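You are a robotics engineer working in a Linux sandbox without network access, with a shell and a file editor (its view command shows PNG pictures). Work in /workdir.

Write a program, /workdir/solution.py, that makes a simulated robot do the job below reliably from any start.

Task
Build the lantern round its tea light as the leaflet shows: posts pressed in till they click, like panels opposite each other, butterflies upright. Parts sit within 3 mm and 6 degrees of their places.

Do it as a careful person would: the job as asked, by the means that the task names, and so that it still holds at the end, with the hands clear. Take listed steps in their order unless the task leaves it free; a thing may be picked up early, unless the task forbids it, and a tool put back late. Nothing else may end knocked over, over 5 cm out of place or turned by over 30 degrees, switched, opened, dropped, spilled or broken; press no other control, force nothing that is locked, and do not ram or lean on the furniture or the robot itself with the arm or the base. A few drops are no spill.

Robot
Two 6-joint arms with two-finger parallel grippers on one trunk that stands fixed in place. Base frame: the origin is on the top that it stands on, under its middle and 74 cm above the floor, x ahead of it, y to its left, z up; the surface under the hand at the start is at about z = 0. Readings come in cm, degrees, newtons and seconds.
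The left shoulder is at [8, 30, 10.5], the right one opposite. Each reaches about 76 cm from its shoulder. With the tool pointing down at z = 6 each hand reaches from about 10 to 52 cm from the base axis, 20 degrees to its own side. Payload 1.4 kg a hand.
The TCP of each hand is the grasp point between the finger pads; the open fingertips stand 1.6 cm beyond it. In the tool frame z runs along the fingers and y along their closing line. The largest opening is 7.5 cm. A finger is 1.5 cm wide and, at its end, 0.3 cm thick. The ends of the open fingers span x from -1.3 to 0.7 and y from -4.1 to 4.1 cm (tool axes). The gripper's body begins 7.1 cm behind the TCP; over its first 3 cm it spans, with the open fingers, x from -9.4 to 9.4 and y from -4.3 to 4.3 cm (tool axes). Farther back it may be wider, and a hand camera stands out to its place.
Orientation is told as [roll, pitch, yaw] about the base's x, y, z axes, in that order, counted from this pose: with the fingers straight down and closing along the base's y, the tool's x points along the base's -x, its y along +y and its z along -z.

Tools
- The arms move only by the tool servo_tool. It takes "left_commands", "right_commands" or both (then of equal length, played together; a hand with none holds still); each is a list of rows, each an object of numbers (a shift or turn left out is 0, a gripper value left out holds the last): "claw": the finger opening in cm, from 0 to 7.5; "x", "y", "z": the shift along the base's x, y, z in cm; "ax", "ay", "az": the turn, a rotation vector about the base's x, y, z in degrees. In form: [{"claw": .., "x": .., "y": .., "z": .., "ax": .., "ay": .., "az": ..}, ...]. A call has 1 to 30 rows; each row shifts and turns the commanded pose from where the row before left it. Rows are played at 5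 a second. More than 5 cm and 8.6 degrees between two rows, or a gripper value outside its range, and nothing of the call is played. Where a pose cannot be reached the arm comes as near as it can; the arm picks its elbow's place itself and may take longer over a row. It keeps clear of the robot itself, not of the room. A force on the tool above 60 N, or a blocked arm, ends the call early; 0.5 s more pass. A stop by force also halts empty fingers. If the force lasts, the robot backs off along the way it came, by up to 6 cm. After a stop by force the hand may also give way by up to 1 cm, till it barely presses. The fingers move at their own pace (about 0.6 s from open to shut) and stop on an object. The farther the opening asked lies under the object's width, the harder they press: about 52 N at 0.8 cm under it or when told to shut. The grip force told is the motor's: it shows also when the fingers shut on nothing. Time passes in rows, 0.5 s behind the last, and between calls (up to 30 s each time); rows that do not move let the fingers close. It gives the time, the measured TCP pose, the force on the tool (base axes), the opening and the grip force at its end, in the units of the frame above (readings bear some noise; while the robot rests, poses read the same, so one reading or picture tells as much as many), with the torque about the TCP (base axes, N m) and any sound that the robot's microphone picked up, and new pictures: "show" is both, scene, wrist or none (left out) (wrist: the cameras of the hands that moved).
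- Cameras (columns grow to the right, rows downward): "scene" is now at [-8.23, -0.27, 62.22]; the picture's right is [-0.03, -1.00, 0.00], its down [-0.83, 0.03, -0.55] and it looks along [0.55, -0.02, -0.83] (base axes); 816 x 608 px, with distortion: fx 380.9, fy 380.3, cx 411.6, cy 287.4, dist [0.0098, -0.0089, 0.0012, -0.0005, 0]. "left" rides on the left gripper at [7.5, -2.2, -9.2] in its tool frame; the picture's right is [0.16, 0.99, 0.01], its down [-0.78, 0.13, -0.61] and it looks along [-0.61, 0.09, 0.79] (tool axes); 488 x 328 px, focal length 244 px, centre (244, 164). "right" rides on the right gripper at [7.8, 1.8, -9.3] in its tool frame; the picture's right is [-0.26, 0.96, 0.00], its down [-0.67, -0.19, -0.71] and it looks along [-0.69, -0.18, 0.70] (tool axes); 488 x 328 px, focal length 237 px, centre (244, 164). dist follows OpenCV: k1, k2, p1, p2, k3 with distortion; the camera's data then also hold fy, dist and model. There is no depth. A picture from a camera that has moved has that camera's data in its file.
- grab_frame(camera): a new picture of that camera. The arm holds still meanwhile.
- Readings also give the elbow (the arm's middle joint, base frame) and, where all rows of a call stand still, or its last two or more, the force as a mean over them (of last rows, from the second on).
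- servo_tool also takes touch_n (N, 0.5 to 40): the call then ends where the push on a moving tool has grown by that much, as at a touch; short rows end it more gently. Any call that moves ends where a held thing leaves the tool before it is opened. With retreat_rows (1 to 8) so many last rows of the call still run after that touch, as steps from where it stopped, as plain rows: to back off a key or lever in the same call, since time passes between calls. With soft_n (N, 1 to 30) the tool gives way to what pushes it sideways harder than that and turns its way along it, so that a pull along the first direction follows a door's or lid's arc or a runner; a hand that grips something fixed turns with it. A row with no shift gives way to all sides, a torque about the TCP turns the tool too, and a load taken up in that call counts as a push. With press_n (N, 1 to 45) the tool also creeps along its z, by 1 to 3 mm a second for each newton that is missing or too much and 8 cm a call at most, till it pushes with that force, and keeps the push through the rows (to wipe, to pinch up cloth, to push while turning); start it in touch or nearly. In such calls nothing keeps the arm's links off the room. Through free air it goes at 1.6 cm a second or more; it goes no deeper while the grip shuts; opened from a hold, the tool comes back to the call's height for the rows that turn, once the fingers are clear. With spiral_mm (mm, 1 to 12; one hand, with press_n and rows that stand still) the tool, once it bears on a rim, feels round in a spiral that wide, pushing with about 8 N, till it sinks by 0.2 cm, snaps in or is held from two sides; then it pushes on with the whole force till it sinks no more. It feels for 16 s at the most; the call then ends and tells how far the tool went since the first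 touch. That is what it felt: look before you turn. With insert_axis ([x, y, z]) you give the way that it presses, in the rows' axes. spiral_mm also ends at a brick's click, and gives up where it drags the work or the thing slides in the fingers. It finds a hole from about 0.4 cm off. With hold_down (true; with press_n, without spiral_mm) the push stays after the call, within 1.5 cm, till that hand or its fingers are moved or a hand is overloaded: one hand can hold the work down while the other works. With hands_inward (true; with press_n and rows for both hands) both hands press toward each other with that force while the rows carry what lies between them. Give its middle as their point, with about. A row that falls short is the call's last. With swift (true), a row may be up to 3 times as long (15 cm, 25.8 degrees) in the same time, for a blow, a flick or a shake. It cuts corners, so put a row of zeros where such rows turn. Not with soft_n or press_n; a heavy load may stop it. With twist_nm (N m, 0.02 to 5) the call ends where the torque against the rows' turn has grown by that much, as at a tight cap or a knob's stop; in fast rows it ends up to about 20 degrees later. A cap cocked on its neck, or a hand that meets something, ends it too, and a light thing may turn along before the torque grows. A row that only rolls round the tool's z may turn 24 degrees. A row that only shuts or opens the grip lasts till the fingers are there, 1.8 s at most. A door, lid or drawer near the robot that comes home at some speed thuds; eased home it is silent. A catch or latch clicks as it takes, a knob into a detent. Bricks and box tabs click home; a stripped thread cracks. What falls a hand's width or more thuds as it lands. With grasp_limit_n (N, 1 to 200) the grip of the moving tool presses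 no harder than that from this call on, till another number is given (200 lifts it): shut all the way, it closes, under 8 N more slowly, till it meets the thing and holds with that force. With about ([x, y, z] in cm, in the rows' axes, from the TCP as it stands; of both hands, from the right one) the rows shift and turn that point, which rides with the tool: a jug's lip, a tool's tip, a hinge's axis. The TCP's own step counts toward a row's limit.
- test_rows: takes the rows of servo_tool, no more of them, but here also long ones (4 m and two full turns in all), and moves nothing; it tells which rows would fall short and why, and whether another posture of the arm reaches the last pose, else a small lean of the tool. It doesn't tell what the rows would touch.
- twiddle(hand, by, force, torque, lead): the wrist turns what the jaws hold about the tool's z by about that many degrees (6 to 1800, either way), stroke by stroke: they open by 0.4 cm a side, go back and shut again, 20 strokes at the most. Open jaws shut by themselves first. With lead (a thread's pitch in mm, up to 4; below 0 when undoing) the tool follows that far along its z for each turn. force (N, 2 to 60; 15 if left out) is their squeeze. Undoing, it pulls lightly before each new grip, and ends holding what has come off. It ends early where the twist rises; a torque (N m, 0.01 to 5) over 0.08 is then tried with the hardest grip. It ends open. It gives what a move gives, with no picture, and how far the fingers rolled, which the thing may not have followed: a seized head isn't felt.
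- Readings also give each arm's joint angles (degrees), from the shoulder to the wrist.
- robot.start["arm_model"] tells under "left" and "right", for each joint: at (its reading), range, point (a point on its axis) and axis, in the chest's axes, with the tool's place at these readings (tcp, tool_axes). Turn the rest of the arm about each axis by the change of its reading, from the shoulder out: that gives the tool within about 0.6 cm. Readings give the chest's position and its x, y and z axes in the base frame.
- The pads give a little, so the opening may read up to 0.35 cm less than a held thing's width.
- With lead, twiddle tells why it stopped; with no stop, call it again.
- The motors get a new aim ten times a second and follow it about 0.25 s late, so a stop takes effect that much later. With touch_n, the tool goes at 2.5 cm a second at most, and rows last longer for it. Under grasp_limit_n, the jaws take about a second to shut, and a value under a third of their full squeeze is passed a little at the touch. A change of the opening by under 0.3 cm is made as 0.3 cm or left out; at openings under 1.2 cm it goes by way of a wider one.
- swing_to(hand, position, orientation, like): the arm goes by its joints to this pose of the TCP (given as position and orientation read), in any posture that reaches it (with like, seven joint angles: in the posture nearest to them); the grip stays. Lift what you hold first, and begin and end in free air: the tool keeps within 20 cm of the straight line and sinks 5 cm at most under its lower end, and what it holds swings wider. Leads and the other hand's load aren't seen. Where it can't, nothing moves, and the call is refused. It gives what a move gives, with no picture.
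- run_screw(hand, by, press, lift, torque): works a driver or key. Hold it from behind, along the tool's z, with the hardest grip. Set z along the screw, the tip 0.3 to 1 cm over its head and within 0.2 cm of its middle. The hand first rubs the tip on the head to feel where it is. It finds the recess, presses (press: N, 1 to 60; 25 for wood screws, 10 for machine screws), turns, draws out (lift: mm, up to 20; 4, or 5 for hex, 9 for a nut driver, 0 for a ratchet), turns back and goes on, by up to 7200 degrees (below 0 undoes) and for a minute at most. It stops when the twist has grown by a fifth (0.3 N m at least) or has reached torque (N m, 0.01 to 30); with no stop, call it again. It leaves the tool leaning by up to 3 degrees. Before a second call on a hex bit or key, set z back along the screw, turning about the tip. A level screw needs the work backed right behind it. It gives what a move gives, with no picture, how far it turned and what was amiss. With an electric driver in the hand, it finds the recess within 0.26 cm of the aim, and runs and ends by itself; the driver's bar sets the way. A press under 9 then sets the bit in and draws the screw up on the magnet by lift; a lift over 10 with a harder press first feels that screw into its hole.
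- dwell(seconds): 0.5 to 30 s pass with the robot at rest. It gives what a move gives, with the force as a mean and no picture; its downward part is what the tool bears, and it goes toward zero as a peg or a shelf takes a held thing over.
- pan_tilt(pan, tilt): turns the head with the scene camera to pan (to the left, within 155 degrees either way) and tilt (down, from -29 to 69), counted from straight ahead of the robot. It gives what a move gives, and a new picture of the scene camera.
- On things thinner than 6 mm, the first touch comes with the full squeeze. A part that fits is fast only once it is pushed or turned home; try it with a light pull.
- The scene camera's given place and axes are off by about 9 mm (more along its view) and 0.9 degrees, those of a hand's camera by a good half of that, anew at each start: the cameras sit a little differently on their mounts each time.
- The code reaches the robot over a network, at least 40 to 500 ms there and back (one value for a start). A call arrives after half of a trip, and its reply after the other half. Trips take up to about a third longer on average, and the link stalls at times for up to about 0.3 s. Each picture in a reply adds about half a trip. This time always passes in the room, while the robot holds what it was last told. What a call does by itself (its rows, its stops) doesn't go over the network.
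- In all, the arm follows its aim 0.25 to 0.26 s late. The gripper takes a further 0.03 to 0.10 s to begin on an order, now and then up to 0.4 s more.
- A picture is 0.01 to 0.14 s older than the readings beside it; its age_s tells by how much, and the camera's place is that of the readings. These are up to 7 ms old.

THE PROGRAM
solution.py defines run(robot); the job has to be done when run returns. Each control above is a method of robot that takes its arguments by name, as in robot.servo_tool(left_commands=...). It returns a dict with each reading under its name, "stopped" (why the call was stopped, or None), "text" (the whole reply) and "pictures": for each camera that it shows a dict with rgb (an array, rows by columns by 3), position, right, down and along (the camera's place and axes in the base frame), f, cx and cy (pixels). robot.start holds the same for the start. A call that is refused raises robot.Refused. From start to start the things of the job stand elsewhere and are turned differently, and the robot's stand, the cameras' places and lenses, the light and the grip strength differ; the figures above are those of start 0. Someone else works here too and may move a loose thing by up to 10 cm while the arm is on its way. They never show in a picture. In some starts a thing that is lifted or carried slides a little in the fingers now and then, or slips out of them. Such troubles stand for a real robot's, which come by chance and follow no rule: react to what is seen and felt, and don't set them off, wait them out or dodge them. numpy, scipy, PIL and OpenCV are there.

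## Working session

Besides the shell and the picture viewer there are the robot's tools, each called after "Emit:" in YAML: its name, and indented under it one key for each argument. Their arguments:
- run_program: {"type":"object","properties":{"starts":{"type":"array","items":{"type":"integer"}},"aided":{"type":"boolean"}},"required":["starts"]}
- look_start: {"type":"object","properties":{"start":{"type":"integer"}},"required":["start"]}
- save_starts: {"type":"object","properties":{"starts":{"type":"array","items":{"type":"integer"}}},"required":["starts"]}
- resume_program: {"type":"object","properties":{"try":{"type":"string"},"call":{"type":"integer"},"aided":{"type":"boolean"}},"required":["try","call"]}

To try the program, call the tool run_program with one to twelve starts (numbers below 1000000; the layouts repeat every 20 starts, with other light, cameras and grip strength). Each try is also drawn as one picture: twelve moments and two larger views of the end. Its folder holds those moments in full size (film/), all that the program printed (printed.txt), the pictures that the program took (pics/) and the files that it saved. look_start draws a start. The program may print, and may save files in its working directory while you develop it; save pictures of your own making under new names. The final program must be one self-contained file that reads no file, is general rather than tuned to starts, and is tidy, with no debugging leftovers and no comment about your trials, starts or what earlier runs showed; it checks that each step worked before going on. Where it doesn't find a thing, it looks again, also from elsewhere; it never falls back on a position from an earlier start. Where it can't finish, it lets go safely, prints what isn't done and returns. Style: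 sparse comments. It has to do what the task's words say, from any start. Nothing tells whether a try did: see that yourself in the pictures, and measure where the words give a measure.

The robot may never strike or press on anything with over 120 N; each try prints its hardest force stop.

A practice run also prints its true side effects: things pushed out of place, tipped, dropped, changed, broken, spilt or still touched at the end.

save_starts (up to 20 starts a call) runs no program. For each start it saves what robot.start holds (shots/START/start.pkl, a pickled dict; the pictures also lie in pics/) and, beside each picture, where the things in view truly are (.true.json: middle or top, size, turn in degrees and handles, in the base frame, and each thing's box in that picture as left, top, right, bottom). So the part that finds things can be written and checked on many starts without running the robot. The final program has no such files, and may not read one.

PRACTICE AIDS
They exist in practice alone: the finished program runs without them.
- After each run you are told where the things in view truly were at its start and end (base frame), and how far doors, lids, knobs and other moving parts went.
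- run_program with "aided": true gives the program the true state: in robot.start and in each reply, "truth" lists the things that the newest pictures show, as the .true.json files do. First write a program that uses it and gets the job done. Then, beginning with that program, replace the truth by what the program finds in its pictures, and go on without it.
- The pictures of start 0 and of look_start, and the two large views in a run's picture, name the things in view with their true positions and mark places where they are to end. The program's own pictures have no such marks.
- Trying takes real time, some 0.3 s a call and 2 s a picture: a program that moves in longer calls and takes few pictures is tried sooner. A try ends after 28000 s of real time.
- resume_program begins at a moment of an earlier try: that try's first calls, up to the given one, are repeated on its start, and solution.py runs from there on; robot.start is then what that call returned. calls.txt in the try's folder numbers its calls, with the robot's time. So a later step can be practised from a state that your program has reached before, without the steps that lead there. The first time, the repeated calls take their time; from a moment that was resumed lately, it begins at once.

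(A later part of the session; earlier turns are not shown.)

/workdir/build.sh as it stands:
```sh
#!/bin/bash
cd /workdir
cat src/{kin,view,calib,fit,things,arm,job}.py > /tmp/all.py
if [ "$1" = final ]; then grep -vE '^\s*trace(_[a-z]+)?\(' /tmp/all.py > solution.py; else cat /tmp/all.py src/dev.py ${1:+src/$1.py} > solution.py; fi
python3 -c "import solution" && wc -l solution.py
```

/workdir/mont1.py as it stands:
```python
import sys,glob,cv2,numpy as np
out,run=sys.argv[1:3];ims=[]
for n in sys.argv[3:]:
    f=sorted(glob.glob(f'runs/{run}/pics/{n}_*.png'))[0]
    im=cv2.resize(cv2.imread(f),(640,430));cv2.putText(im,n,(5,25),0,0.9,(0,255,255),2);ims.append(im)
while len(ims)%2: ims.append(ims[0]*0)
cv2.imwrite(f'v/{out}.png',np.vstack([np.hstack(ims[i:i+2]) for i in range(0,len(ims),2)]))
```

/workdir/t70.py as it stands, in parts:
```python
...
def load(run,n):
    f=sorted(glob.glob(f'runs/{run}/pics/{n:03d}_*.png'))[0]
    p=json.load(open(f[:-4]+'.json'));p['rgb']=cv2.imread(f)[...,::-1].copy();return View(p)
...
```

Emit:
run_program:
  starts: [200,201,202,203,204,205,206,207,215,216,217,218]

```text
start 200: the program ran to its end; ended at 808 s after 461 calls; force stops 0; side effects: none; picture: runs/051_start200/film.png
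truly, at the start (base frame, cm): square lantern base middle [24.5, -2.5, 0.9], turned -96.0 degrees; teal butterfly panel middle [23.9, 19.4, 5.1], turned -92.0 degrees; purple flower panel middle [28.1, 19.3, 5.1], turned -92.0 degrees; teal butterfly panel middle [31.9, 19.2, 5.1], turned -92.0 degrees; purple flower panel middle [36.1, 19.0, 5.1], turned -92.0 degrees; white wax tea light middle [24.7, -16.5, 1.8], turned 24.0 degrees; lantern roof middle [31.1, -28.0, 3.7], turned -120.0 degrees; grooved post middle [23.6, 12.6, 5.1], turned 153.0 degrees; grooved post middle [27.6, 12.4, 5.1], turned 121.0 degrees; grooved post middle [31.6, 12.3, 5.1], turned -52.0 degrees; grooved post middle [35.7, 12.2, 5.1], turned -61.0 degrees; roof board middle [28.1, -21.5, 0.5], turned -102.0 degrees; panel rack middle [29.8, 16.9, 1.1], turned -92.0 degrees; lantern leaflet middle [57.0, -8.5, 13.1], turned -94.0 degrees; pink napkin middle [27.9, -54.4, 1.5], its own corners [[23.9, -57.2, 0.0], [19.1, -50.8, 0.0], [25.0, -43.2, 0.0], [38.3, -63.8, 0.0]], 32% lying open
truly, at the end (base frame, cm): square lantern base middle [24.5, -2.5, 0.9], turned -96.0 degrees; teal butterfly panel middle [24.1, -6.1, 5.5], turned -6.0 degrees; purple flower panel middle [28.1, -2.9, 5.5], turned -96.0 degrees; teal butterfly panel middle [24.8, 1.1, 5.5], turned -6.0 degrees; purple flower panel middle [20.9, -2.1, 5.5], turned -96.0 degrees; lantern roof middle [24.5, -2.5, 12.0], turned -6.0 degrees; grooved post middle [27.7, -6.5, 5.2], turned 174.0 degrees; grooved post middle [28.5, 0.8, 5.2], turned -95.0 degrees; grooved post middle [21.2, 1.5, 5.2], turned -96.0 degrees; grooved post middle [20.5, -5.7, 5.2], turned 174.0 degrees; pink napkin middle [27.9, -54.4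, 1.5], its own corners [[23.9, -57.2, 0.0], [19.1, -50.8, 0.0], [25.0, -43.2, 0.0], [38.3, -63.8, 0.0]], 32% lying open; roof board middle [28.1, -21.5, 0.5], turned -102.0 degrees; panel rack middle [29.8, 16.9, 1.1], turned -92.0 degrees
The lantern is built.

start 201: the program ran to its end; ended at 940 s after 536 calls; force stops 0; side effects: none; picture: runs/051_start201/film.png
truly, at the start (base frame, cm): square lantern base middle [20.6, -10.6, 0.5], turned -15.0 degrees; teal butterfly panel middle [11.7, 13.4, 4.7], turned -78.0 degrees; purple flower panel middle [15.7, 14.2, 4.7], turned -78.0 degrees; teal butterfly panel middle [19.6, 15.0, 4.7], turned -78.0 degrees; purple flower panel middle [23.5, 15.8, 4.7], turned -78.0 degrees; white wax tea light middle [22.8, -21.6, 1.3], turned 20.0 degrees; lantern roof middle [33.3, -29.6, 3.2], turned -41.0 degrees; grooved post middle [12.9, 6.6, 4.7], turned -64.0 degrees; grooved post middle [16.8, 7.4, 4.7], turned 140.0 degrees; grooved post middle [20.8, 8.3, 4.7], turned -144.0 degrees; grooved post middle [24.7, 9.1, 4.7], turned 130.0 degrees; roof board middle [27.5, -26.1, 0.1], turned -85.0 degrees; lantern leaflet middle [47.2, -4.5, 11.9], turned -72.0 degrees; panel rack middle [17.9, 12.3, 0.7], turned -78.0 degrees; pink napkin middle [37.7, -57.1, 1.1], its own corners [[34.7, -61.0, -0.4], [28.2, -56.2, -0.4], [31.6, -47.2, -0.4], [50.4, -63.1, -0.4]], 32% lying open
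truly, at the end (base frame, cm): square lantern base middle [20.6, -10.4, 0.5], turned -15.0 degrees; teal butterfly panel middle [24.1, -11.4, 5.1], turned -105.0 degrees; purple flower panel middle [19.7, -14.0, 5.1], turned 165.0 degrees; teal butterfly panel middle [17.2, -9.6, 5.1], turned -105.0 degrees; white wax tea light middle [20.6, -10.4, 1.7], turned 39.0 degrees; lantern roof middle [20.7, -10.4, 11.6], turned 75.0 degrees; grooved post middle [18.1, -6.0, 4.8], turned -106.0 degrees; grooved post middle [16.2, -13.0, 4.8], turned 75.0 degrees; grooved post middle [25.1, -7.9, 4.8], turned -104.0 degrees; grooved post middle [23.2, -14.9, 4.8], turned 165.0 degrees; roof board middle [27.5, -26.1, 0.1], turned -85.0 degrees; pink napkin middle [37.7, -57.1, 1.1], its own corners [[34.7, -61.0, -0.4], [28.2, -56.2, -0.4], [31.6, -47.2, -0.4], [50.4, -63.1, -0.4]], 32% lying open; panel rack middle [17.8, 12.3, 0.7], turned -79.0 degrees
The lantern is built.

start 202: the program ran to its end; ended at 1024 s after 555 calls; force stops 0; side effects: none; picture: runs/051_start202/film.png
truly, at the start (base frame, cm): square lantern base middle [28.0, -1.0, 0.9], turned 39.0 degrees; teal butterfly panel middle [27.4, 18.2, 5.0], turned -91.0 degrees; purple flower panel middle [23.3, 18.3, 5.0], turned -91.0 degrees; teal butterfly panel middle [31.0, 18.1, 5.0], turned -91.0 degrees; purple flower panel middle [35.1, 18.0, 5.0], turned -91.0 degrees; white wax tea light middle [25.4, -19.1, 1.7], turned 39.0 degrees; lantern roof middle [37.4, -16.6, 3.3], turned 100.0 degrees; grooved post middle [23.1, 11.5, 5.0], turned -94.0 degrees; grooved post middle [27.1, 11.4, 5.0], turned -59.0 degrees; grooved post middle [31.0, 11.3, 5.0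], turned -107.0 degrees; grooved post middle [35.0, 11.2, 5.0], turned -66.0 degrees; roof board middle [29.5, -22.5, 0.4], turned -87.0 degrees; panel rack middle [29.1, 15.9, 1.0], turned -91.0 degrees; lantern leaflet middle [52.9, 6.1, 12.6], turned -88.0 degrees; pink napkin middle [33.1, -55.3, 1.5], its own corners [[29.3, -58.4, 0.0], [24.0, -52.4, 0.0], [29.2, -44.3, 0.0], [44.2, -63.8, 0.0]], 32% lying open
truly, at the end (base frame, cm): square lantern base middle [28.0, -1.0, 0.9], turned 39.0 degrees; teal butterfly panel middle [25.2, -3.3, 5.4], turned -51.0 degrees; purple flower panel middle [30.3, -3.8, 5.4], turned -141.0 degrees; teal butterfly panel middle [30.8, 1.3, 5.4], turned -51.0 degrees; purple flower panel middle [25.8, 1.8, 5.4], turned -141.0 degrees; white wax tea light middle [28.0, -1.1, 2.1], turned 43.0 degrees; lantern roof middle [28.0, -1.1, 11.7], turned 129.0 degrees; grooved post middle [33.1, -1.6, 5.1], turned -141.0 degrees; grooved post middle [23.0, -0.5, 5.1], turned -52.0 degrees; grooved post middle [28.6, 4.0, 5.1], turned -141.0 degrees; grooved post middle [27.5, -6.1, 5.1], turned -141.0 degrees; pink napkin middle [33.1, -55.3, 1.5], its own corners [[29.3, -58.4, 0.0], [24.0, -52.4, 0.0], [29.2, -44.3, 0.0], [44.2, -63.8, 0.0]], 32% lying open; roof board middle [29.5, -22.5, 0.4], turned -87.0 degrees; panel rack middle [29.3, 15.8, 1.0], turned -91.0 degrees
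The lantern is built.

start 203: the program ran to its end; ended at 846 s after 469 calls; force stops 0; side effects: none; picture: runs/051_start203/film.png
truly, at the start (base frame, cm): square lantern base middle [22.8, -1.1, 0.4], turned 16.0 degrees; teal butterfly panel middle [18.6, 18.3, 4.6], turned -78.0 degrees; purple flower panel middle [22.6, 19.1, 4.6], turned -78.0 degrees; teal butterfly panel middle [26.5, 19.9, 4.6], turned -78.0 degrees; purple flower panel middle [30.5, 20.7, 4.6], turned -78.0 degrees; white wax tea light middle [38.5, -26.0, 1.2], turned 57.0 degrees; lantern roof middle [35.7, -16.4, 3.1], turned 5.0 degrees; grooved post middle [19.8, 11.4, 4.6], turned -148.0 degrees; grooved post middle [23.7, 12.3, 4.6], turned -155.0 degrees; grooved post middle [27.7, 13.1, 4.6], turned 179.0 degrees; grooved post middle [31.7, 13.9, 4.6], turned 11.0 degrees; roof board middle [31.8, -22.4, -0.1], turned -80.0 degrees; panel rack middle [24.8, 17.2, 0.5], turned -78.0 degrees; pink napkin middle [44.2, -53.1, 1.0], its own corners [[41.1, -56.9, -0.5], [34.7, -52.1, -0.5], [38.2, -43.2, -0.5], [56.8, -59.1, -0.5]], 32% lying open; lantern leaflet middle [56.1, -4.5, 12.3], turned -82.0 degrees
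truly, at the end (base frame, cm): square lantern base middle [22.9, -1.2, 0.4], turned 15.0 degrees; teal butterfly panel middle [26.4, -0.1, 5.0], turned -75.0 degrees; purple flower panel middle [23.8, -4.7, 5.0], turned 15.0 degrees; teal butterfly panel middle [19.4, -2.1, 5.0], turned -75.0 degrees; purple flower panel middle [21.8, 2.4, 5.0], turned 15.0 degrees; lantern roof middle [22.9, -1.2, 11.5], turned 15.0 degrees; grooved post middle [27.3, -3.7, 4.7], turned -74.0 degrees; grooved post middle [18.4, 1.4, 4.7], turned -164.0 degrees; grooved post middle [25.4, 3.3, 4.7], turned 105.0 degrees; grooved post middle [20.3, -5.6, 4.7], turned -75.0 degrees; pink napkin middle [44.2, -53.1, 1.0], its own corners [[41.1, -56.9, -0.5], [34.7, -52.1, -0.5], [38.2, -43.2, -0.5], [56.8, -59.1, -0.5]], 32% lying open; roof board middle [31.8, -22.4, -0.1], turned -80.0 degrees; panel rack middle [24.8, 17.2, 0.5], turned -78.0 degrees
The lantern is built.

start 204: the simulator could not run this start; take another

start 205: the program ran to its end; ended at 1036 s after 556 calls; force stops 0; side effects: none; picture: runs/051_start205/film.png
truly, at the start (base frame, cm): square lantern base middle [20.5, -12.8, 0.3], turned 77.0 degrees; teal butterfly panel middle [22.3, 12.7, 4.4], turned -99.0 degrees; purple flower panel middle [26.1, 12.1, 4.4], turned -99.0 degrees; teal butterfly panel middle [30.0, 11.6, 4.4], turned -99.0 degrees; purple flower panel middle [33.8, 11.0, 4.4], turned -99.0 degrees; white wax tea light middle [14.5, -29.9, 1.3], turned -19.0 degrees; lantern roof middle [26.3, -34.0, 3.2], turned 91.0 degrees; grooved post middle [21.1, 6.2, 4.4], turned 178.0 degrees; grooved post middle [24.9, 5.6, 4.4], turned -12.0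 degrees; grooved post middle [28.7, 5.0, 4.4], turned -161.0 degrees; grooved post middle [32.6, 4.4, 4.4], turned -116.0 degrees; roof board middle [22.1, -29.5, 0.0], turned -97.0 degrees; lantern leaflet middle [51.9, -9.6, 12.6], turned -95.0 degrees; panel rack middle [27.5, 9.7, 0.5], turned -99.0 degrees; pink napkin middle [20.7, -61.1, 1.0], its own corners [[16.5, -63.6, -0.5], [12.2, -56.8, -0.5], [18.7, -49.7, -0.5], [30.3, -71.3, -0.5]], 32% lying open
truly, at the end (base frame, cm): square lantern base middle [20.5, -12.8, 0.3], turned 76.0 degrees; purple flower panel middle [17.1, -12.0, 4.8], turned -104.0 degrees; lantern roof middle [20.5, -12.8, 11.1], turned 166.0 degrees; grooved post middle [16.2, -15.4, 4.5], turned 166.0 degrees; grooved post middle [17.9, -8.5, 4.5], turned -104.0 degrees; roof board middle [22.1, -29.5, 0.0], turned -97.0 degrees; pink napkin middle [20.7, -61.1, 1.0], its own corners [[16.5, -63.6, -0.5], [12.2, -56.8, -0.5], [18.7, -49.7, -0.5], [30.3, -71.3, -0.5]], 32% lying open; panel rack middle [27.5, 9.7, 0.5], turned -99.0 degrees; lantern leaflet middle [51.9, -9.6, 12.6], turned -95.0 degrees
The lantern is built.

start 206: the program ran to its end; ended at 983 s after 576 calls; force stops 0; side effects: none; picture: runs/051_start206/film.png
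truly, at the start (base frame, cm): square lantern base middle [22.6, -3.8, 0.0], turned -51.0 degrees; teal butterfly panel middle [22.8, 16.1, 4.1], turned -103.0 degrees; purple flower panel middle [26.6, 15.2, 4.1], turned -103.0 degrees; teal butterfly panel middle [30.4, 14.3, 4.1], turned -103.0 degrees; purple flower panel middle [34.1, 13.4, 4.1], turned -103.0 degrees; white wax tea light middle [15.8, -15.4, 0.9], turned 29.0 degrees; lantern roof middle [25.7, -18.8, 2.7], turned 25.0 degrees; grooved post middle [21.1, 9.7, 4.1], turned 86.0 degrees; grooved post middle [24.8, 8.8, 4.1], turned 93.0 degrees; grooved post middle [28.6, 7.9, 4.1], turned 140.0 degrees; grooved post middle [32.4, 7.0, 4.1], turned 82.0 degrees; roof board middle [22.7, -18.8, -0.4], turned -87.0 degrees; lantern leaflet middle [48.2, -16.4, 11.8], turned -97.0 degrees; panel rack middle [27.8, 12.7, 0.2], turned -103.0 degrees; pink napkin middle [15.8, -55.1, 0.7], its own corners [[11.4, -57.2, -0.8], [7.7, -50.1, -0.8], [14.7, -43.6, -0.8], [24.6, -66.1, -0.8]], 32% lying open
truly, at the end (base frame, cm): square lantern base middle [22.6, -3.8, 0.0], turned -51.0 degrees; teal butterfly panel middle [24.9, -6.5, 4.5], turned -140.0 degrees; purple flower panel middle [19.8, -6.1, 4.5], turned -50.0 degrees; teal butterfly panel middle [20.4, -1.1, 4.5], turned -141.0 degrees; purple flower panel middle [25.3, -1.6, 4.5], turned -50.0 degrees; white wax tea light middle [22.6, -3.8, 1.2], turned 50.0 degrees; lantern roof middle [22.6, -3.9, 10.8], turned 39.0 degrees; grooved post middle [27.6, -4.3, 4.2], turned 129.0 degrees; grooved post middle [22.1, -8.8, 4.2], turned 129.0 degrees; grooved post middle [17.6, -3.4, 4.2], turned -140.0 degrees; grooved post middle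 [23.1, 1.1, 4.2], turned 40.0 degrees; pink napkin middle [15.8, -55.1, 0.7], its own corners [[11.4, -57.2, -0.8], [7.7, -50.1, -0.8], [14.7, -43.6, -0.8], [24.6, -66.1, -0.8]], 32% lying open; roof board middle [22.7, -18.8, -0.4], turned -87.0 degrees; panel rack middle [27.5, 12.7, 0.2], turned -103.0 degrees; lantern leaflet middle [48.2, -16.4, 11.8], turned -97.0 degrees
The lantern is built.

start 207: the program ran to its end; ended at 861 s after 501 calls; force stops 0; side effects: none; picture: runs/051_start207/film.png
truly, at the start (base frame, cm): square lantern base middle [30.5, -13.5, 0.6], turned 11.0 degrees; teal butterfly panel middle [29.1, 10.3, 4.7], turned -114.0 degrees; purple flower panel middle [32.7, 8.7, 4.7], turned -114.0 degrees; teal butterfly panel middle [36.2, 7.1, 4.7], turned -114.0 degrees; purple flower panel middle [39.8, 5.5, 4.7], turned -114.0 degrees; white wax tea light middle [23.4, -27.6, 1.4], turned -126.0 degrees; lantern roof middle [34.0, -30.5, 3.3], turned -141.0 degrees; grooved post middle [26.2, 4.2, 4.7], turned 130.0 degrees; grooved post middle [29.8, 2.6, 4.7], turned -154.0 degrees; grooved post middle [33.3, 1.1, 4.7], turned -83.0 degrees; grooved post middle [36.9, -0.5, 4.7], turned 36.0 degrees; roof board middle [29.0, -29.6, 0.2], turned -99.0 degrees; lantern leaflet middle [58.2, -15.1, 12.1], turned -92.0 degrees; panel rack middle [33.4, 6.0, 0.8], turned -114.0 degrees; pink napkin middle [26.6, -64.2, 1.2], its own corners [[22.4, -66.7, -0.3], [18.0, -60.0, -0.3], [24.4, -52.8, -0.3], [36.3, -74.3, -0.3]], 32% lying open
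truly, at the end (base frame, cm): square lantern base middle [30.5, -13.5, 0.6], turned 11.0 degrees; purple flower panel middle [29.8, -10.0, 5.1], turned -168.0 degrees; teal butterfly panel middle [27.0, -14.2, 5.1], turned -79.0 degrees; lantern roof middle [30.6, -13.5, 11.4], turned -169.0 degrees; grooved post middle [27.8, -17.7, 4.8], turned 101.0 degrees; grooved post middle [33.3, -9.3, 4.8], turned -79.0 degrees; grooved post middle [26.4, -10.7, 4.8], turned 12.0 degrees; roof board middle [29.0, -29.6, 0.2], turned -99.0 degrees; pink napkin middle [26.6, -64.2, 1.2], its own corners [[22.4, -66.7, -0.3], [18.0, -60.0, -0.3], [24.4, -52.8, -0.3], [36.3, -74.3, -0.3]], 32% lying open; panel rack middle [33.3, 6.0, 0.8], turned -114.0 degrees; lantern leaflet middle [58.2, -15.1, 12.1], turned -92.0 degrees
The lantern is built.

start 215: the program ran to its end; ended at 841 s after 455 calls; force stops 0; side effects: none; picture: runs/051_start215/film.png
truly, at the start (base frame, cm): square lantern base middle [28.2, -2.7, 0.3], turned -92.0 degrees; teal butterfly panel middle [18.0, 12.5, 4.5], turned -78.0 degrees; purple flower panel middle [21.9, 13.4, 4.5], turned -78.0 degrees; teal butterfly panel middle [25.8, 14.2, 4.5], turned -78.0 degrees; purple flower panel middle [29.7, 15.0, 4.5], turned -78.0 degrees; white wax tea light middle [19.9, -21.6, 1.2], turned 4.0 degrees; lantern roof middle [22.1, -33.4, 2.8], turned 17.0 degrees; grooved post middle [19.2, 5.8, 4.5], turned 175.0 degrees; grooved post middle [23.1, 6.6, 4.5], turned -68.0 degrees; grooved post middle [27.0, 7.5, 4.5], turned 50.0 degrees; grooved post middle [30.9, 8.3, 4.5], turned 174.0 degrees; roof board middle [26.7, -25.4, -0.1], turned -87.0 degrees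; lantern leaflet middle [50.1, -9.0, 12.5], turned -86.0 degrees; panel rack middle [24.1, 11.5, 0.5], turned -78.0 degrees; pink napkin middle [34.0, -57.8, 0.9], its own corners [[30.6, -61.2, -0.6], [24.7, -55.7, -0.6], [29.2, -47.2, -0.6], [45.9, -65.3, -0.6]], 32% lying open
truly, at the end (base frame, cm): square lantern base middle [28.3, -2.6, 0.3], turned -91.0 degrees; teal butterfly panel middle [28.2, -6.2, 4.9], turned 179.0 degrees; purple flower panel middle [31.9, -2.8, 4.9], turned -91.0 degrees; teal butterfly panel middle [28.4, 0.9, 4.9], turned -1.0 degrees; purple flower panel middle [24.6, -2.5, 4.9], turned -92.0 degrees; lantern roof middle [28.3, -2.7, 11.3], turned 89.0 degrees; grooved post middle [32.0, 0.9, 4.6], turned 179.0 degrees; grooved post middle [31.8, -6.3, 4.6], turned -1.0 degrees; grooved post middle [24.7, 1.1, 4.6], turned -1.0 degrees; grooved post middle [24.6, -6.1, 4.6], turned -91.0 degrees; pink napkin middle [34.0, -57.8, 0.9], its own corners [[30.6, -61.2, -0.6], [24.7, -55.7, -0.6], [29.2, -47.2, -0.6], [45.9, -65.3, -0.6]], 32% lying open; roof board middle [26.7, -25.4, -0.1], turned -87.0 degrees; panel rack middle [24.1, 11.5, 0.5], turned -78.0 degrees; lantern leaflet middle [50.1, -9.0, 12.5], turned -86.0 degrees
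The lantern is built.

start 216: the program ran to its end; ended at 788 s after 438 calls; force stops 0; side effects: none; picture: runs/051_start216/film.png
truly, at the start (base frame, cm): square lantern base middle [31.3, -6.5, 0.2], turned 41.0 degrees; teal butterfly panel middle [26.7, 16.9, 4.4], turned -88.0 degrees; purple flower panel middle [30.7, 17.1, 4.4], turned -88.0 degrees; teal butterfly panel middle [34.6, 17.2, 4.4], turned -88.0 degrees; purple flower panel middle [38.6, 17.4, 4.4], turned -88.0 degrees; white wax tea light middle [25.6, -20.9, 1.1], turned 43.0 degrees; lantern roof middle [33.0, -25.8, 3.0], turned 83.0 degrees; grooved post middle [26.7, 10.1, 4.4], turned -86.0 degrees; grooved post middle [30.7, 10.2, 4.4], turned 41.0 degrees; grooved post middle [34.7, 10.4, 4.4], turned 76.0 degrees; grooved post middle [38.7, 10.6, 4.4], turned -72.0 degrees; roof board middle [29.6, -24.2, -0.2], turned -102.0 degrees; panel rack middle [32.5, 14.9, 0.4], turned -88.0 degrees; lantern leaflet middle [53.8, -14.8, 12.2], turned -92.0 degrees; pink napkin middle [29.3, -55.0, 0.8], its own corners [[25.3, -57.8, -0.7], [20.5, -51.4, -0.7], [26.4, -43.8, -0.7], [39.8, -64.4, -0.7]], 32% lying open
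truly, at the end (base frame, cm): square lantern base middle [31.4, -6.4, 0.2], turned 41.0 degrees; teal butterfly panel middle [33.9, -9.1, 4.8], turned -139.0 degrees; purple flower panel middle [28.7, -8.8, 4.8], turned -49.0 degrees; teal butterfly panel middle [29.0, -3.7, 4.8], turned -139.0 degrees; purple flower panel middle [34.2, -4.1, 4.8], turned -49.0 degrees; lantern roof middle [31.4, -6.5, 11.2], turned 131.0 degrees; grooved post middle [36.5, -6.8, 4.5], turned -139.0 degrees; grooved post middle [31.1, -11.5, 4.5], turned -49.0 degrees; grooved post middle [26.3, -6.1, 4.5], turned 41.0 degrees; grooved post middle [31.8, -1.3, 4.5], turned -139.0 degrees; pink napkin middle [29.3, -55.0, 0.8], its own corners [[25.3, -57.8, -0.7], [20.5, -51.4, -0.7], [26.4, -43.8, -0.7], [39.8, -64.4, -0.7]], 32% lying open; roof board middle [29.6, -24.2, -0.2], turned -102.0 degrees; panel rack middle [32.5, 14.9, 0.4], turned -87.0 degrees; lantern leaflet middle [53.8, -14.8, 12.2], turned -92.0 degrees
The lantern is built.

start 217: the program ran to its end; ended at 1045 s after 546 calls; force stops 0; side effects: none; picture: runs/051_start217/film.png
truly, at the start (base frame, cm): square lantern base middle [24.5, -0.2, 0.4], turned -120.0 degrees; teal butterfly panel middle [24.0, 20.8, 4.7], turned -93.0 degrees; purple flower panel middle [28.2, 20.6, 4.7], turned -93.0 degrees; teal butterfly panel middle [32.4, 20.4, 4.7], turned -93.0 degrees; purple flower panel middle [36.5, 20.2, 4.7], turned -93.0 degrees; white wax tea light middle [25.7, -25.0, 1.2], turned 179.0 degrees; lantern roof middle [21.3, -17.8, 3.2], turned 84.0 degrees; grooved post middle [23.5, 13.7, 4.7], turned -49.0 degrees; grooved post middle [27.6, 13.5,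 4.7], turned 72.0 degrees; grooved post middle [31.8, 13.3, 4.7], turned -4.0 degrees; grooved post middle [35.9, 13.1, 4.7], turned 171.0 degrees; panel rack middle [29.9, 18.1, 0.5], turned -93.0 degrees; roof board middle [22.0, -19.3, -0.1], turned -94.0 degrees; lantern leaflet middle [54.3, -7.8, 11.8], turned -105.0 degrees; pink napkin middle [23.2, -51.9, 0.9], its own corners [[19.0, -54.4, -0.6], [14.7, -47.7, -0.6], [21.0, -40.5, -0.6], [33.0, -62.0, -0.6]], 32% lying open
truly, at the end (base frame, cm): square lantern base middle [24.5, -0.2, 0.4], turned -120.0 degrees; teal butterfly panel middle [27.8, -2.1, 5.1], turned -120.0 degrees; purple flower panel middle [22.6, -3.5, 5.1], turned -30.0 degrees; teal butterfly panel middle [21.3, 1.6, 5.1], turned -120.0 degrees; purple flower panel middle [26.3, 3.0, 5.1], turned -30.0 degrees; lantern roof middle [24.4, -0.2, 11.8], turned 150.0 degrees; grooved post middle [19.3, -1.6, 4.8], turned -30.0 degrees; grooved post middle [29.6, 1.2, 4.8], turned 60.0 degrees; grooved post middle [25.9, -5.4, 4.8], turned -29.0 degrees; grooved post middle [23.1, 4.9, 4.8], turned 151.0 degrees; pink napkin middle [23.2, -51.9, 0.9], its own corners [[19.0, -54.4, -0.6], [14.7, -47.7, -0.6], [21.0, -40.5, -0.6], [33.0, -62.0, -0.6]], 32% lying open; roof board middle [22.0, -19.3, -0.1], turned -94.0 degrees; panel rack middle [30.0, 18.1, 0.5], turned -93.0 degrees
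The lantern is built.

start 218: the program ran to its end; ended at 727 s after 400 calls; force stops 0; side effects: none; picture: runs/051_start218/film.png
truly, at the start (base frame, cm): square lantern base middle [27.1, 5.2, 0.4], turned 138.0 degrees; teal butterfly panel middle [20.4, 25.3, 4.7], turned -104.0 degrees; purple flower panel middle [24.4, 24.3, 4.7], turned -104.0 degrees; teal butterfly panel middle [32.3, 22.3, 4.7], turned -104.0 degrees; purple flower panel middle [28.4, 23.3, 4.7], turned -104.0 degrees; white wax tea light middle [18.7, -15.1, 1.3], turned 81.0 degrees; lantern roof middle [30.5, -15.8, 2.9], turned 154.0 degrees; grooved post middle [18.5, 18.5, 4.7], turned 147.0 degrees; grooved post middle [22.4, 17.5, 4.7], turned -158.0 degrees; grooved post middle [26.4, 16.5, 4.7], turned -55.0 degrees; grooved post middle [30.4, 15.5, 4.7], turned -97.0 degrees; panel rack middle [25.6, 21.6, 0.5], turned -104.0 degrees; lantern leaflet middle [49.9, -6.0, 11.8], turned -97.0 degrees; roof board middle [22.1, -19.2, 0.0], turned -106.0 degrees; pink napkin middle [21.5, -50.7, 0.9], its own corners [[17.3, -53.3, -0.6], [12.8, -46.6, -0.6], [19.1, -39.3, -0.6], [31.4, -60.5, -0.6]], 32% lying open
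truly, at the end (base frame, cm): square lantern base middle [27.1, 5.1, 0.4], turned 138.0 degrees; teal butterfly panel middle [29.6, 8.0, 5.1], turned -42.0 degrees; purple flower panel middle [29.8, 2.6, 5.1], turned -132.0 degrees; teal butterfly panel middle [24.6, 2.4, 5.1], turned -42.0 degrees; purple flower panel middle [24.3, 7.6, 5.1], turned -132.0 degrees; lantern roof middle [27.0, 5.2, 11.7], turned 137.0 degrees; grooved post middle [21.9, 4.9, 4.8], turned -133.0 degrees; grooved post middle [26.9, 10.4, 4.8], turned 138.0 degrees; grooved post middle [27.4, -0.1, 4.8], turned -42.0 degrees; grooved post middle [32.4, 5.4, 4.8], turned -132.0 degrees; pink napkin middle [21.5, -50.7, 0.9], its own corners [[17.3, -53.3, -0.6], [12.8, -46.6, -0.6], [19.1, -39.3, -0.6], [31.4, -60.5, -0.6]], 32% lying open; panel rack middle [25.6, 21.6, 0.5], turned -104.0 degrees; roof board middle [22.1, -19.2, 0.0], turned -106.0 degrees; lantern leaflet middle [49.9, -6.0, 11.8], turned -97.0 degrees
The lantern is built.
```

```bash
cd /workdir && cat chk.py; python3 chk.py 051
```

```text
import sys,glob,json,cv2,numpy as np,os
tiles=[]
for d in sorted(glob.glob(f'runs/{sys.argv[1]}_*')):
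    F=sorted(glob.glob(d+'/pics/*.png'),key=lambda f:int(os.path.basename(f).split('_')[0]))
    if len(F)<20: continue
    W=[f for f in F if 'scene' not in f]
    print(d[5:],len(W),'wrist; scene at',[os.path.basename(f)[:3] for f in F if 'scene' in f])
    z=[json.load(open(f[:-3]+'json'))['position'][2] for f in W]
    i=max(range(len(W)-16,len(W)),key=lambda i:z[i]+0.05*i)
    im=cv2.resize(cv2.imread(W[i]),(440,296));cv2.putText(im,d[-3:]+' '+os.path.basename(W[i])[:3],(5,290),0,0.7,(0,255,255),2);tiles.append(im)
while len(tiles)%3: tiles.append(tiles[0]*0)
cv2.imwrite('v/a.png',np.vstack([np.hstack(tiles[i:i+3]) for i in range(0,len(tiles),3)]))
051_start200 110 wrist; scene at ['000', '001', '004', '005', '006', '007', '024', '479']
051_start201 115 wrist; scene at ['000', '001', '004', '005', '006', '007', '024', '027', '528', '547', '579']
051_start202 120 wrist; scene at ['000', '001', '004', '005', '006', '007', '024', '561', '584', '591', '595', '599', '602']
051_start203 109 wrist; scene at ['000', '001', '004', '005', '006', '007', '023', '487', '507', '510', '513']
051_start204 167 wrist; scene at ['000', '001', '004', '005', '006', '007', '024', '202', '205', '515', '539', '545', '552', '556', '564', '572', '611', '631', '637', '645', '648', '655', '660', '667', '670', '710', '726', '732', '740', '754', '762', '769', '776', '786', '825', '846', '853', '868']
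051_start205 121 wrist; scene at ['000', '001', '004', '005', '006', '007', '024', '574']
051_start206 118 wrist; scene at ['000', '001', '004', '005', '006', '007', '023', '588', '606', '612', '615', '619', '622']
051_start207 108 wrist; scene at ['000', '001', '004', '005', '006', '007', '023', '502']
051_start215 111 wrist; scene at ['000', '001', '004', '005', '006', '007', '024', '467']
051_start216 108 wrist; scene at ['000', '001', '004', '005', '006', '007', '023', '447', '464', '471', '477', '480']
051_start217 115 wrist; scene at ['000', '001', '004', '005', '006', '007', '024', '560', '587', '591']
051_start218 105 wrist; scene at ['000', '001', '004', '005', '006', '007', '023', '406', '428', '433', '436']
```

View /workdir/v/a.png

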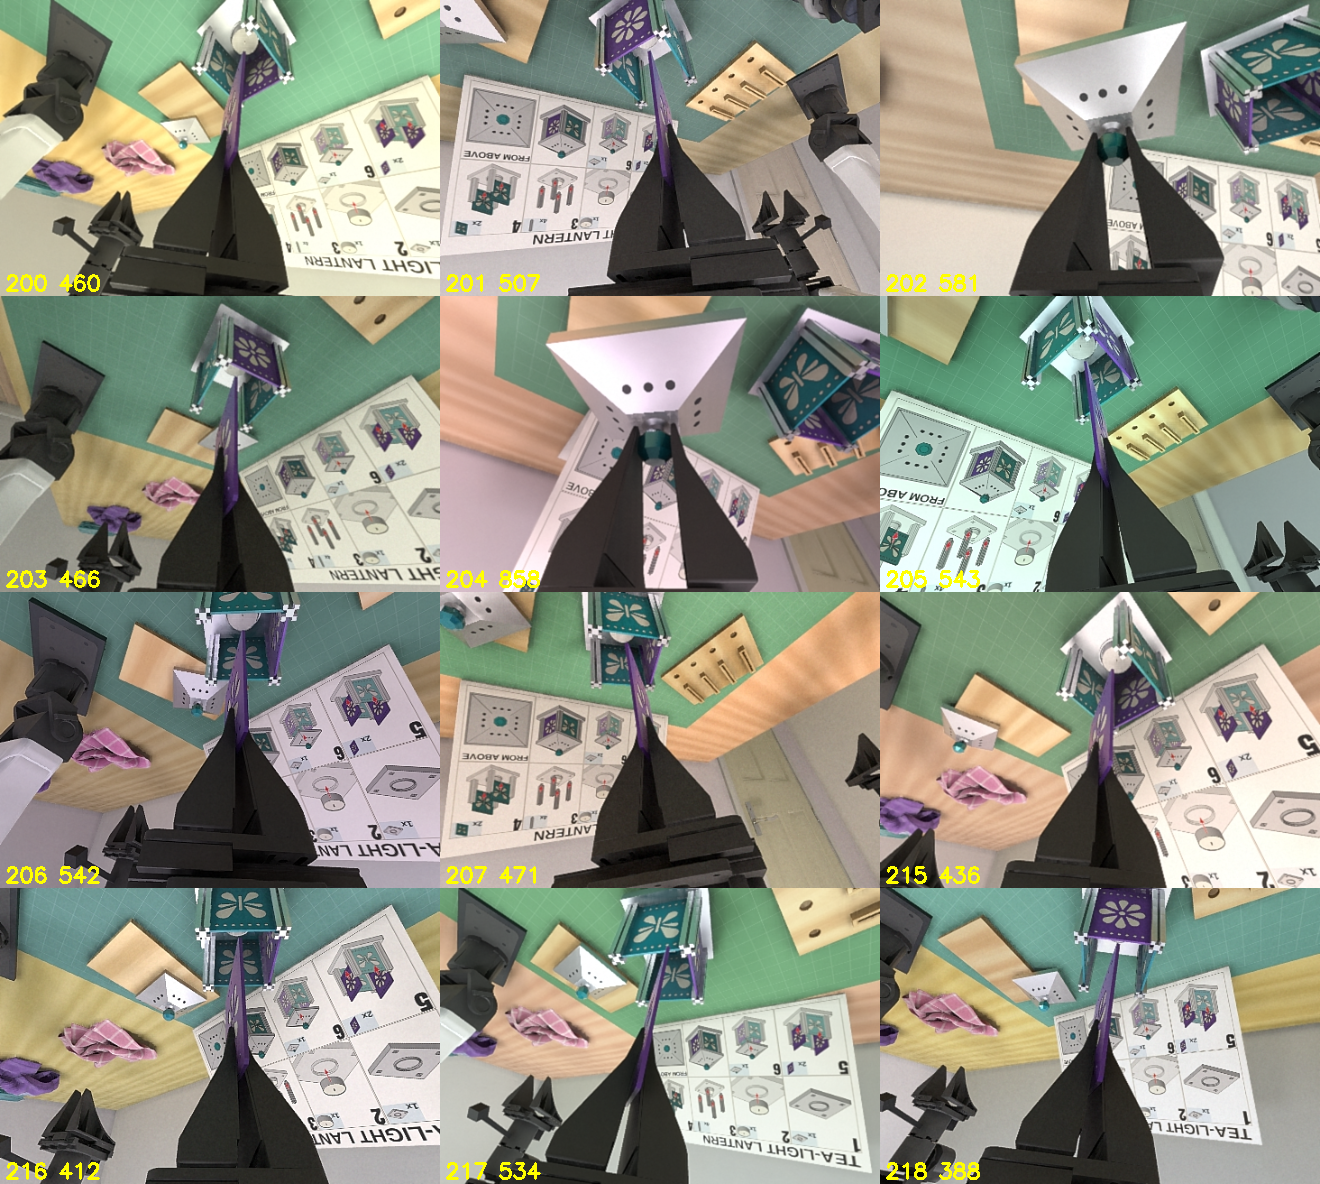

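```bash
cd /workdir && ls runs/051_start204 runs/050_start198 runs/045_start179 2>&1 | head -20; for d in runs/*; do [ -f $d/film.png ] || echo "no film: $d $(ls $d/pics 2>/dev/null | grep -c png)"; done; ls runs/051_start204/pics | grep png | awk -F_ '$1>=505' | sed 's/.png//; s/_right/r/; s/_left/l/; s/_scene/S/' | tr '\n' ' '; cat runs/051_start204/printed.txt; tail -3 runs/051_start204/calls.txt
```

```text
ls: cannot access 'runs/050_start198': No such file or directory
ls: cannot access 'runs/045_start179': No such file or directory
runs/051_start204:
pics
printed.txt
solution.py
no film: runs/002_start1 3
no film: runs/051_start204 205
505l 514l 515S 519r 521r 526r 535r 538r 539S 544r 545S 549r 551r 552S 555r 556S 560r 563r 564S 571r 572S 576r 591r 611S 614r 616r 619r 628r 630r 631S 636r 637S 642r 644r 645S 647r 648S 652r 654r 655S 659r 660S 664r 666r 667S 669r 670S 675r 690r 710S 713r 715r 718r 723r 725r 726S 731r 732S 737r 739r 740S 753r 754S 758r 761r 762S 768r 769S 773r 775r 776S 785r 786S 791r 806r 825S 828r 830r 834r 843r 845r 846S 852r 853S 858r 860r 867r 868S 872r 887r Stopped: the lantern is no longer where it was. Not built in: roof.tail: cannot open 'runs/051_start204/calls.txt' for reading: No such file or directory
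```

```bash
cd /workdir && python3 mont1.py a 051_start204 535 538 539 544 551 563 564 571
```

```text
(no output)
```

View /workdir/v/a.png

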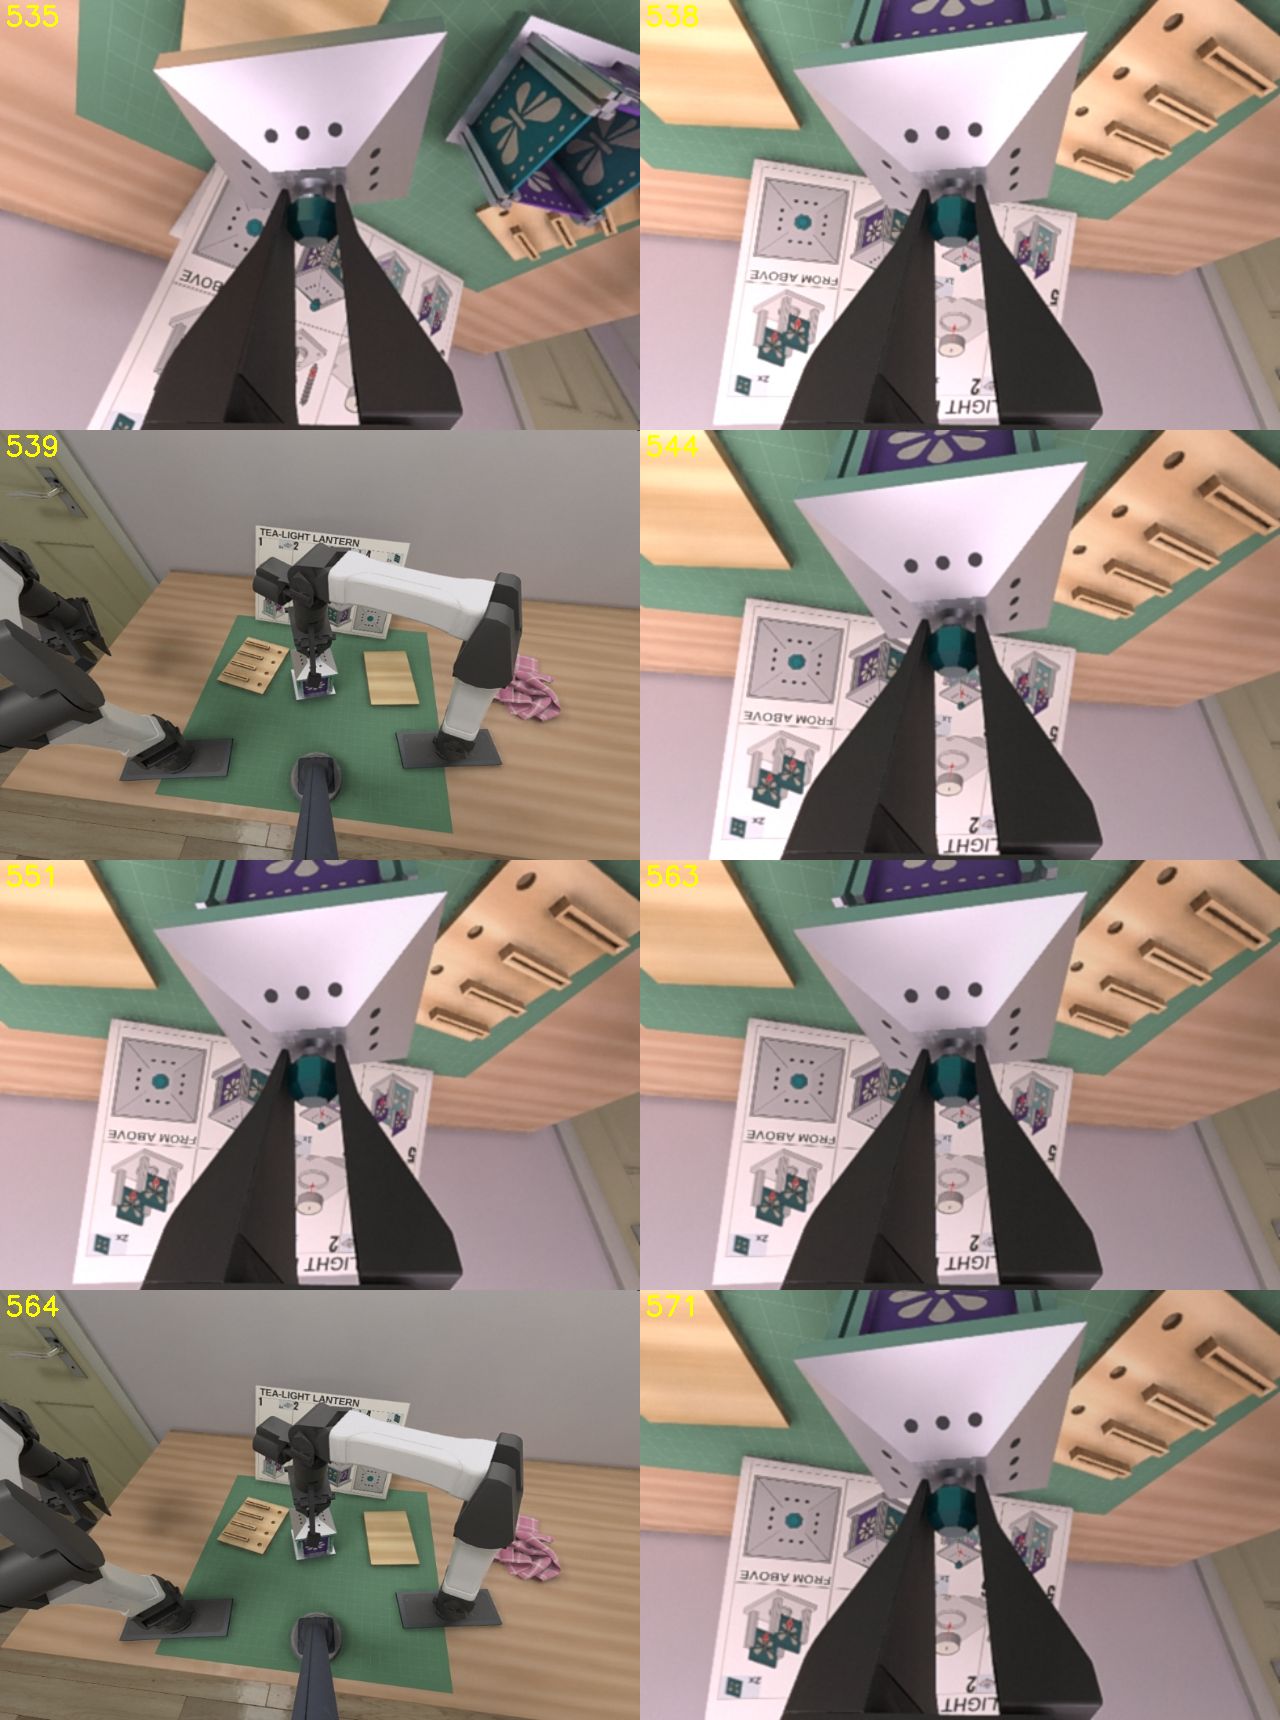

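```bash
cd /workdir && cat runs/051_start204/pics/539_scene.json; echo; cat runs/051_start204/pics/538_right.json; echo; python3 - <<'EOF'
import glob,json,numpy as np,re
F={}
for d in glob.glob('runs/0[2-5]*'):
    try: F[int(d.split('start')[1])]=[json.load(open(f'{d}/pics/000_{c}.json'))['f'] for c in ('scene','left','right')]
    except Exception: pass
A=np.array(list(F.values()));print(len(A));print(np.percentile(A,[0,5,25,50,75,95,100],axis=0).round())
print(sorted((v[0],k) for k,v in F.items())[:8])
R=[]
for d in glob.glob('runs/0[3-5]*/out.txt'):
    L=open(d).read().split('\n')
    for i,(a,b) in enumerate(zip(L,L[1:])):
        if a.startswith('view') and 'scene' in a and b.startswith('track'):
            R.append([float(x) for x in L[i-1].split()[2:4]+b.split()[2:4]]+[int(d.split('start')[1].split('/')[0])]) if L[i-1].startswith('track') else 0
R=np.array(R);np.set_printoptions(suppress=True,precision=2);print(len(R));print(np.percentile(R[:,:4],[0,5,25,50,75,95,100],axis=0))
EOF
./build.sh
```

```text
{"position": [-8.12, -0.23, 62.35], "right": [-0.0289, -0.9996, 0.0], "down": [-0.8234, 0.0238, -0.5669], "along": [0.5667, -0.0164, -0.8238], "f": 348.6, "cx": 414.5, "cy": 316.7, "fy": 348.5, "dist": [0.0134, -0.005, 0.0004, -0.0003, 0], "model": "radial", "age_s": 0.026}
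{"position": [14.34, -1.11, 22.81], "right": [-0.1017, 0.9946, -0.02], "down": [0.509, 0.0693, 0.858], "along": [0.8547, 0.0772, -0.5134], "f": 224.2, "cx": 244.0, "cy": 164.0, "age_s": 0.032}
149
[[322. 197. 198.]
 [332. 200. 200.]
 [360. 214. 211.]
 [392. 225. 225.]
 [423. 237. 238.]
 [452. 247. 249.]
 [471. 249. 251.]]
[(321.5, 101), (321.5, 141), (323.2, 87), (326.5, 82), (326.7, 3), (327.1, 217), (330.1, 171), (331.4, 126)]
88
[[ 0.    0.    0.75 41.  ]
 [ 0.    0.    0.88 44.  ]
 [ 0.17  3.    0.92 49.  ]
 [ 0.5   4.5   0.94 52.  ]
 [ 0.65 10.    0.95 56.  ]
 [ 0.86 18.    0.95 63.  ]
 [ 0.86 19.    0.96 66.  ]]
2439 solution.py
```

Emit:
run_program:
  starts: [204]

```text
start 204: the program ran to its end; ended at 1491 s after 870 calls; force stops 0; side effects: none; picture: runs/052_start204/film.png
truly, at the start (base frame, cm): square lantern base middle [25.4, 0.4, 0.1], turned 99.0 degrees; teal butterfly panel middle [28.0, 20.4, 4.3], turned -113.0 degrees; purple flower panel middle [31.7, 18.9, 4.3], turned -113.0 degrees; teal butterfly panel middle [35.4, 17.3, 4.3], turned -113.0 degrees; purple flower panel middle [39.1, 15.8, 4.3], turned -113.0 degrees; white wax tea light middle [21.9, -18.1, 1.0], turned 58.0 degrees; lantern roof middle [33.6, -14.8, 2.6], turned 121.0 degrees; grooved post middle [25.1, 14.1, 4.3], turned 115.0 degrees; grooved post middle [28.9, 12.6, 4.3], turned 72.0 degrees; grooved post middle [32.6, 11.0, 4.3], turned -178.0 degrees; grooved post middle [36.3, 9.5, 4.3], turned -19.0 degrees; panel rack middle [32.5, 16.0, 0.3], turned -113.0 degrees; roof board middle [26.7, -20.3, -0.3], turned -91.0 degrees; lantern leaflet middle [55.0, -4.3, 12.1], turned -104.0 degrees; pink napkin middle [22.0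, -53.2, 0.7], its own corners [[17.8, -55.5, -0.8], [13.7, -48.6, -0.8], [20.4, -41.7, -0.8], [31.4, -63.7, -0.8]], 32% lying open
truly, at the end (base frame, cm): square lantern base middle [25.4, 0.3, 0.1], turned 99.0 degrees; teal butterfly panel middle [26.0, -3.2, 4.7], turned -170.0 degrees; purple flower panel middle [29.0, 1.0, 4.7], turned 99.0 degrees; teal butterfly panel middle [24.8, 3.9, 4.7], turned -171.0 degrees; purple flower panel middle [21.8, -0.2, 4.7], turned 100.0 degrees; white wax tea light middle [25.4, 0.2, 1.3], turned 81.0 degrees; lantern roof middle [33.9, -14.5, 2.6], turned 121.0 degrees; grooved post middle [22.4, -3.9, 4.4], turned 99.0 degrees; grooved post middle [29.6, -2.7, 4.4], turned 9.0 degrees; grooved post middle [28.4, 4.5, 4.4], turned 100.0 degrees; grooved post middle [21.2, 3.3, 4.4], turned 9.0 degrees; pink napkin middle [22.0, -53.2, 0.7], its own corners [[17.8, -55.5, -0.8], [13.7, -48.6, -0.8], [20.4, -41.7, -0.8], [31.4, -63.7, -0.8]], 32% lying open; roof board middle [26.7, -20.3, -0.3], turned -91.0 degrees; panel rack middle [32.5, 16.0, 0.3], turned -113.0 degrees
Stopped: the lantern is no longer where it was. Not built in: roof.
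```

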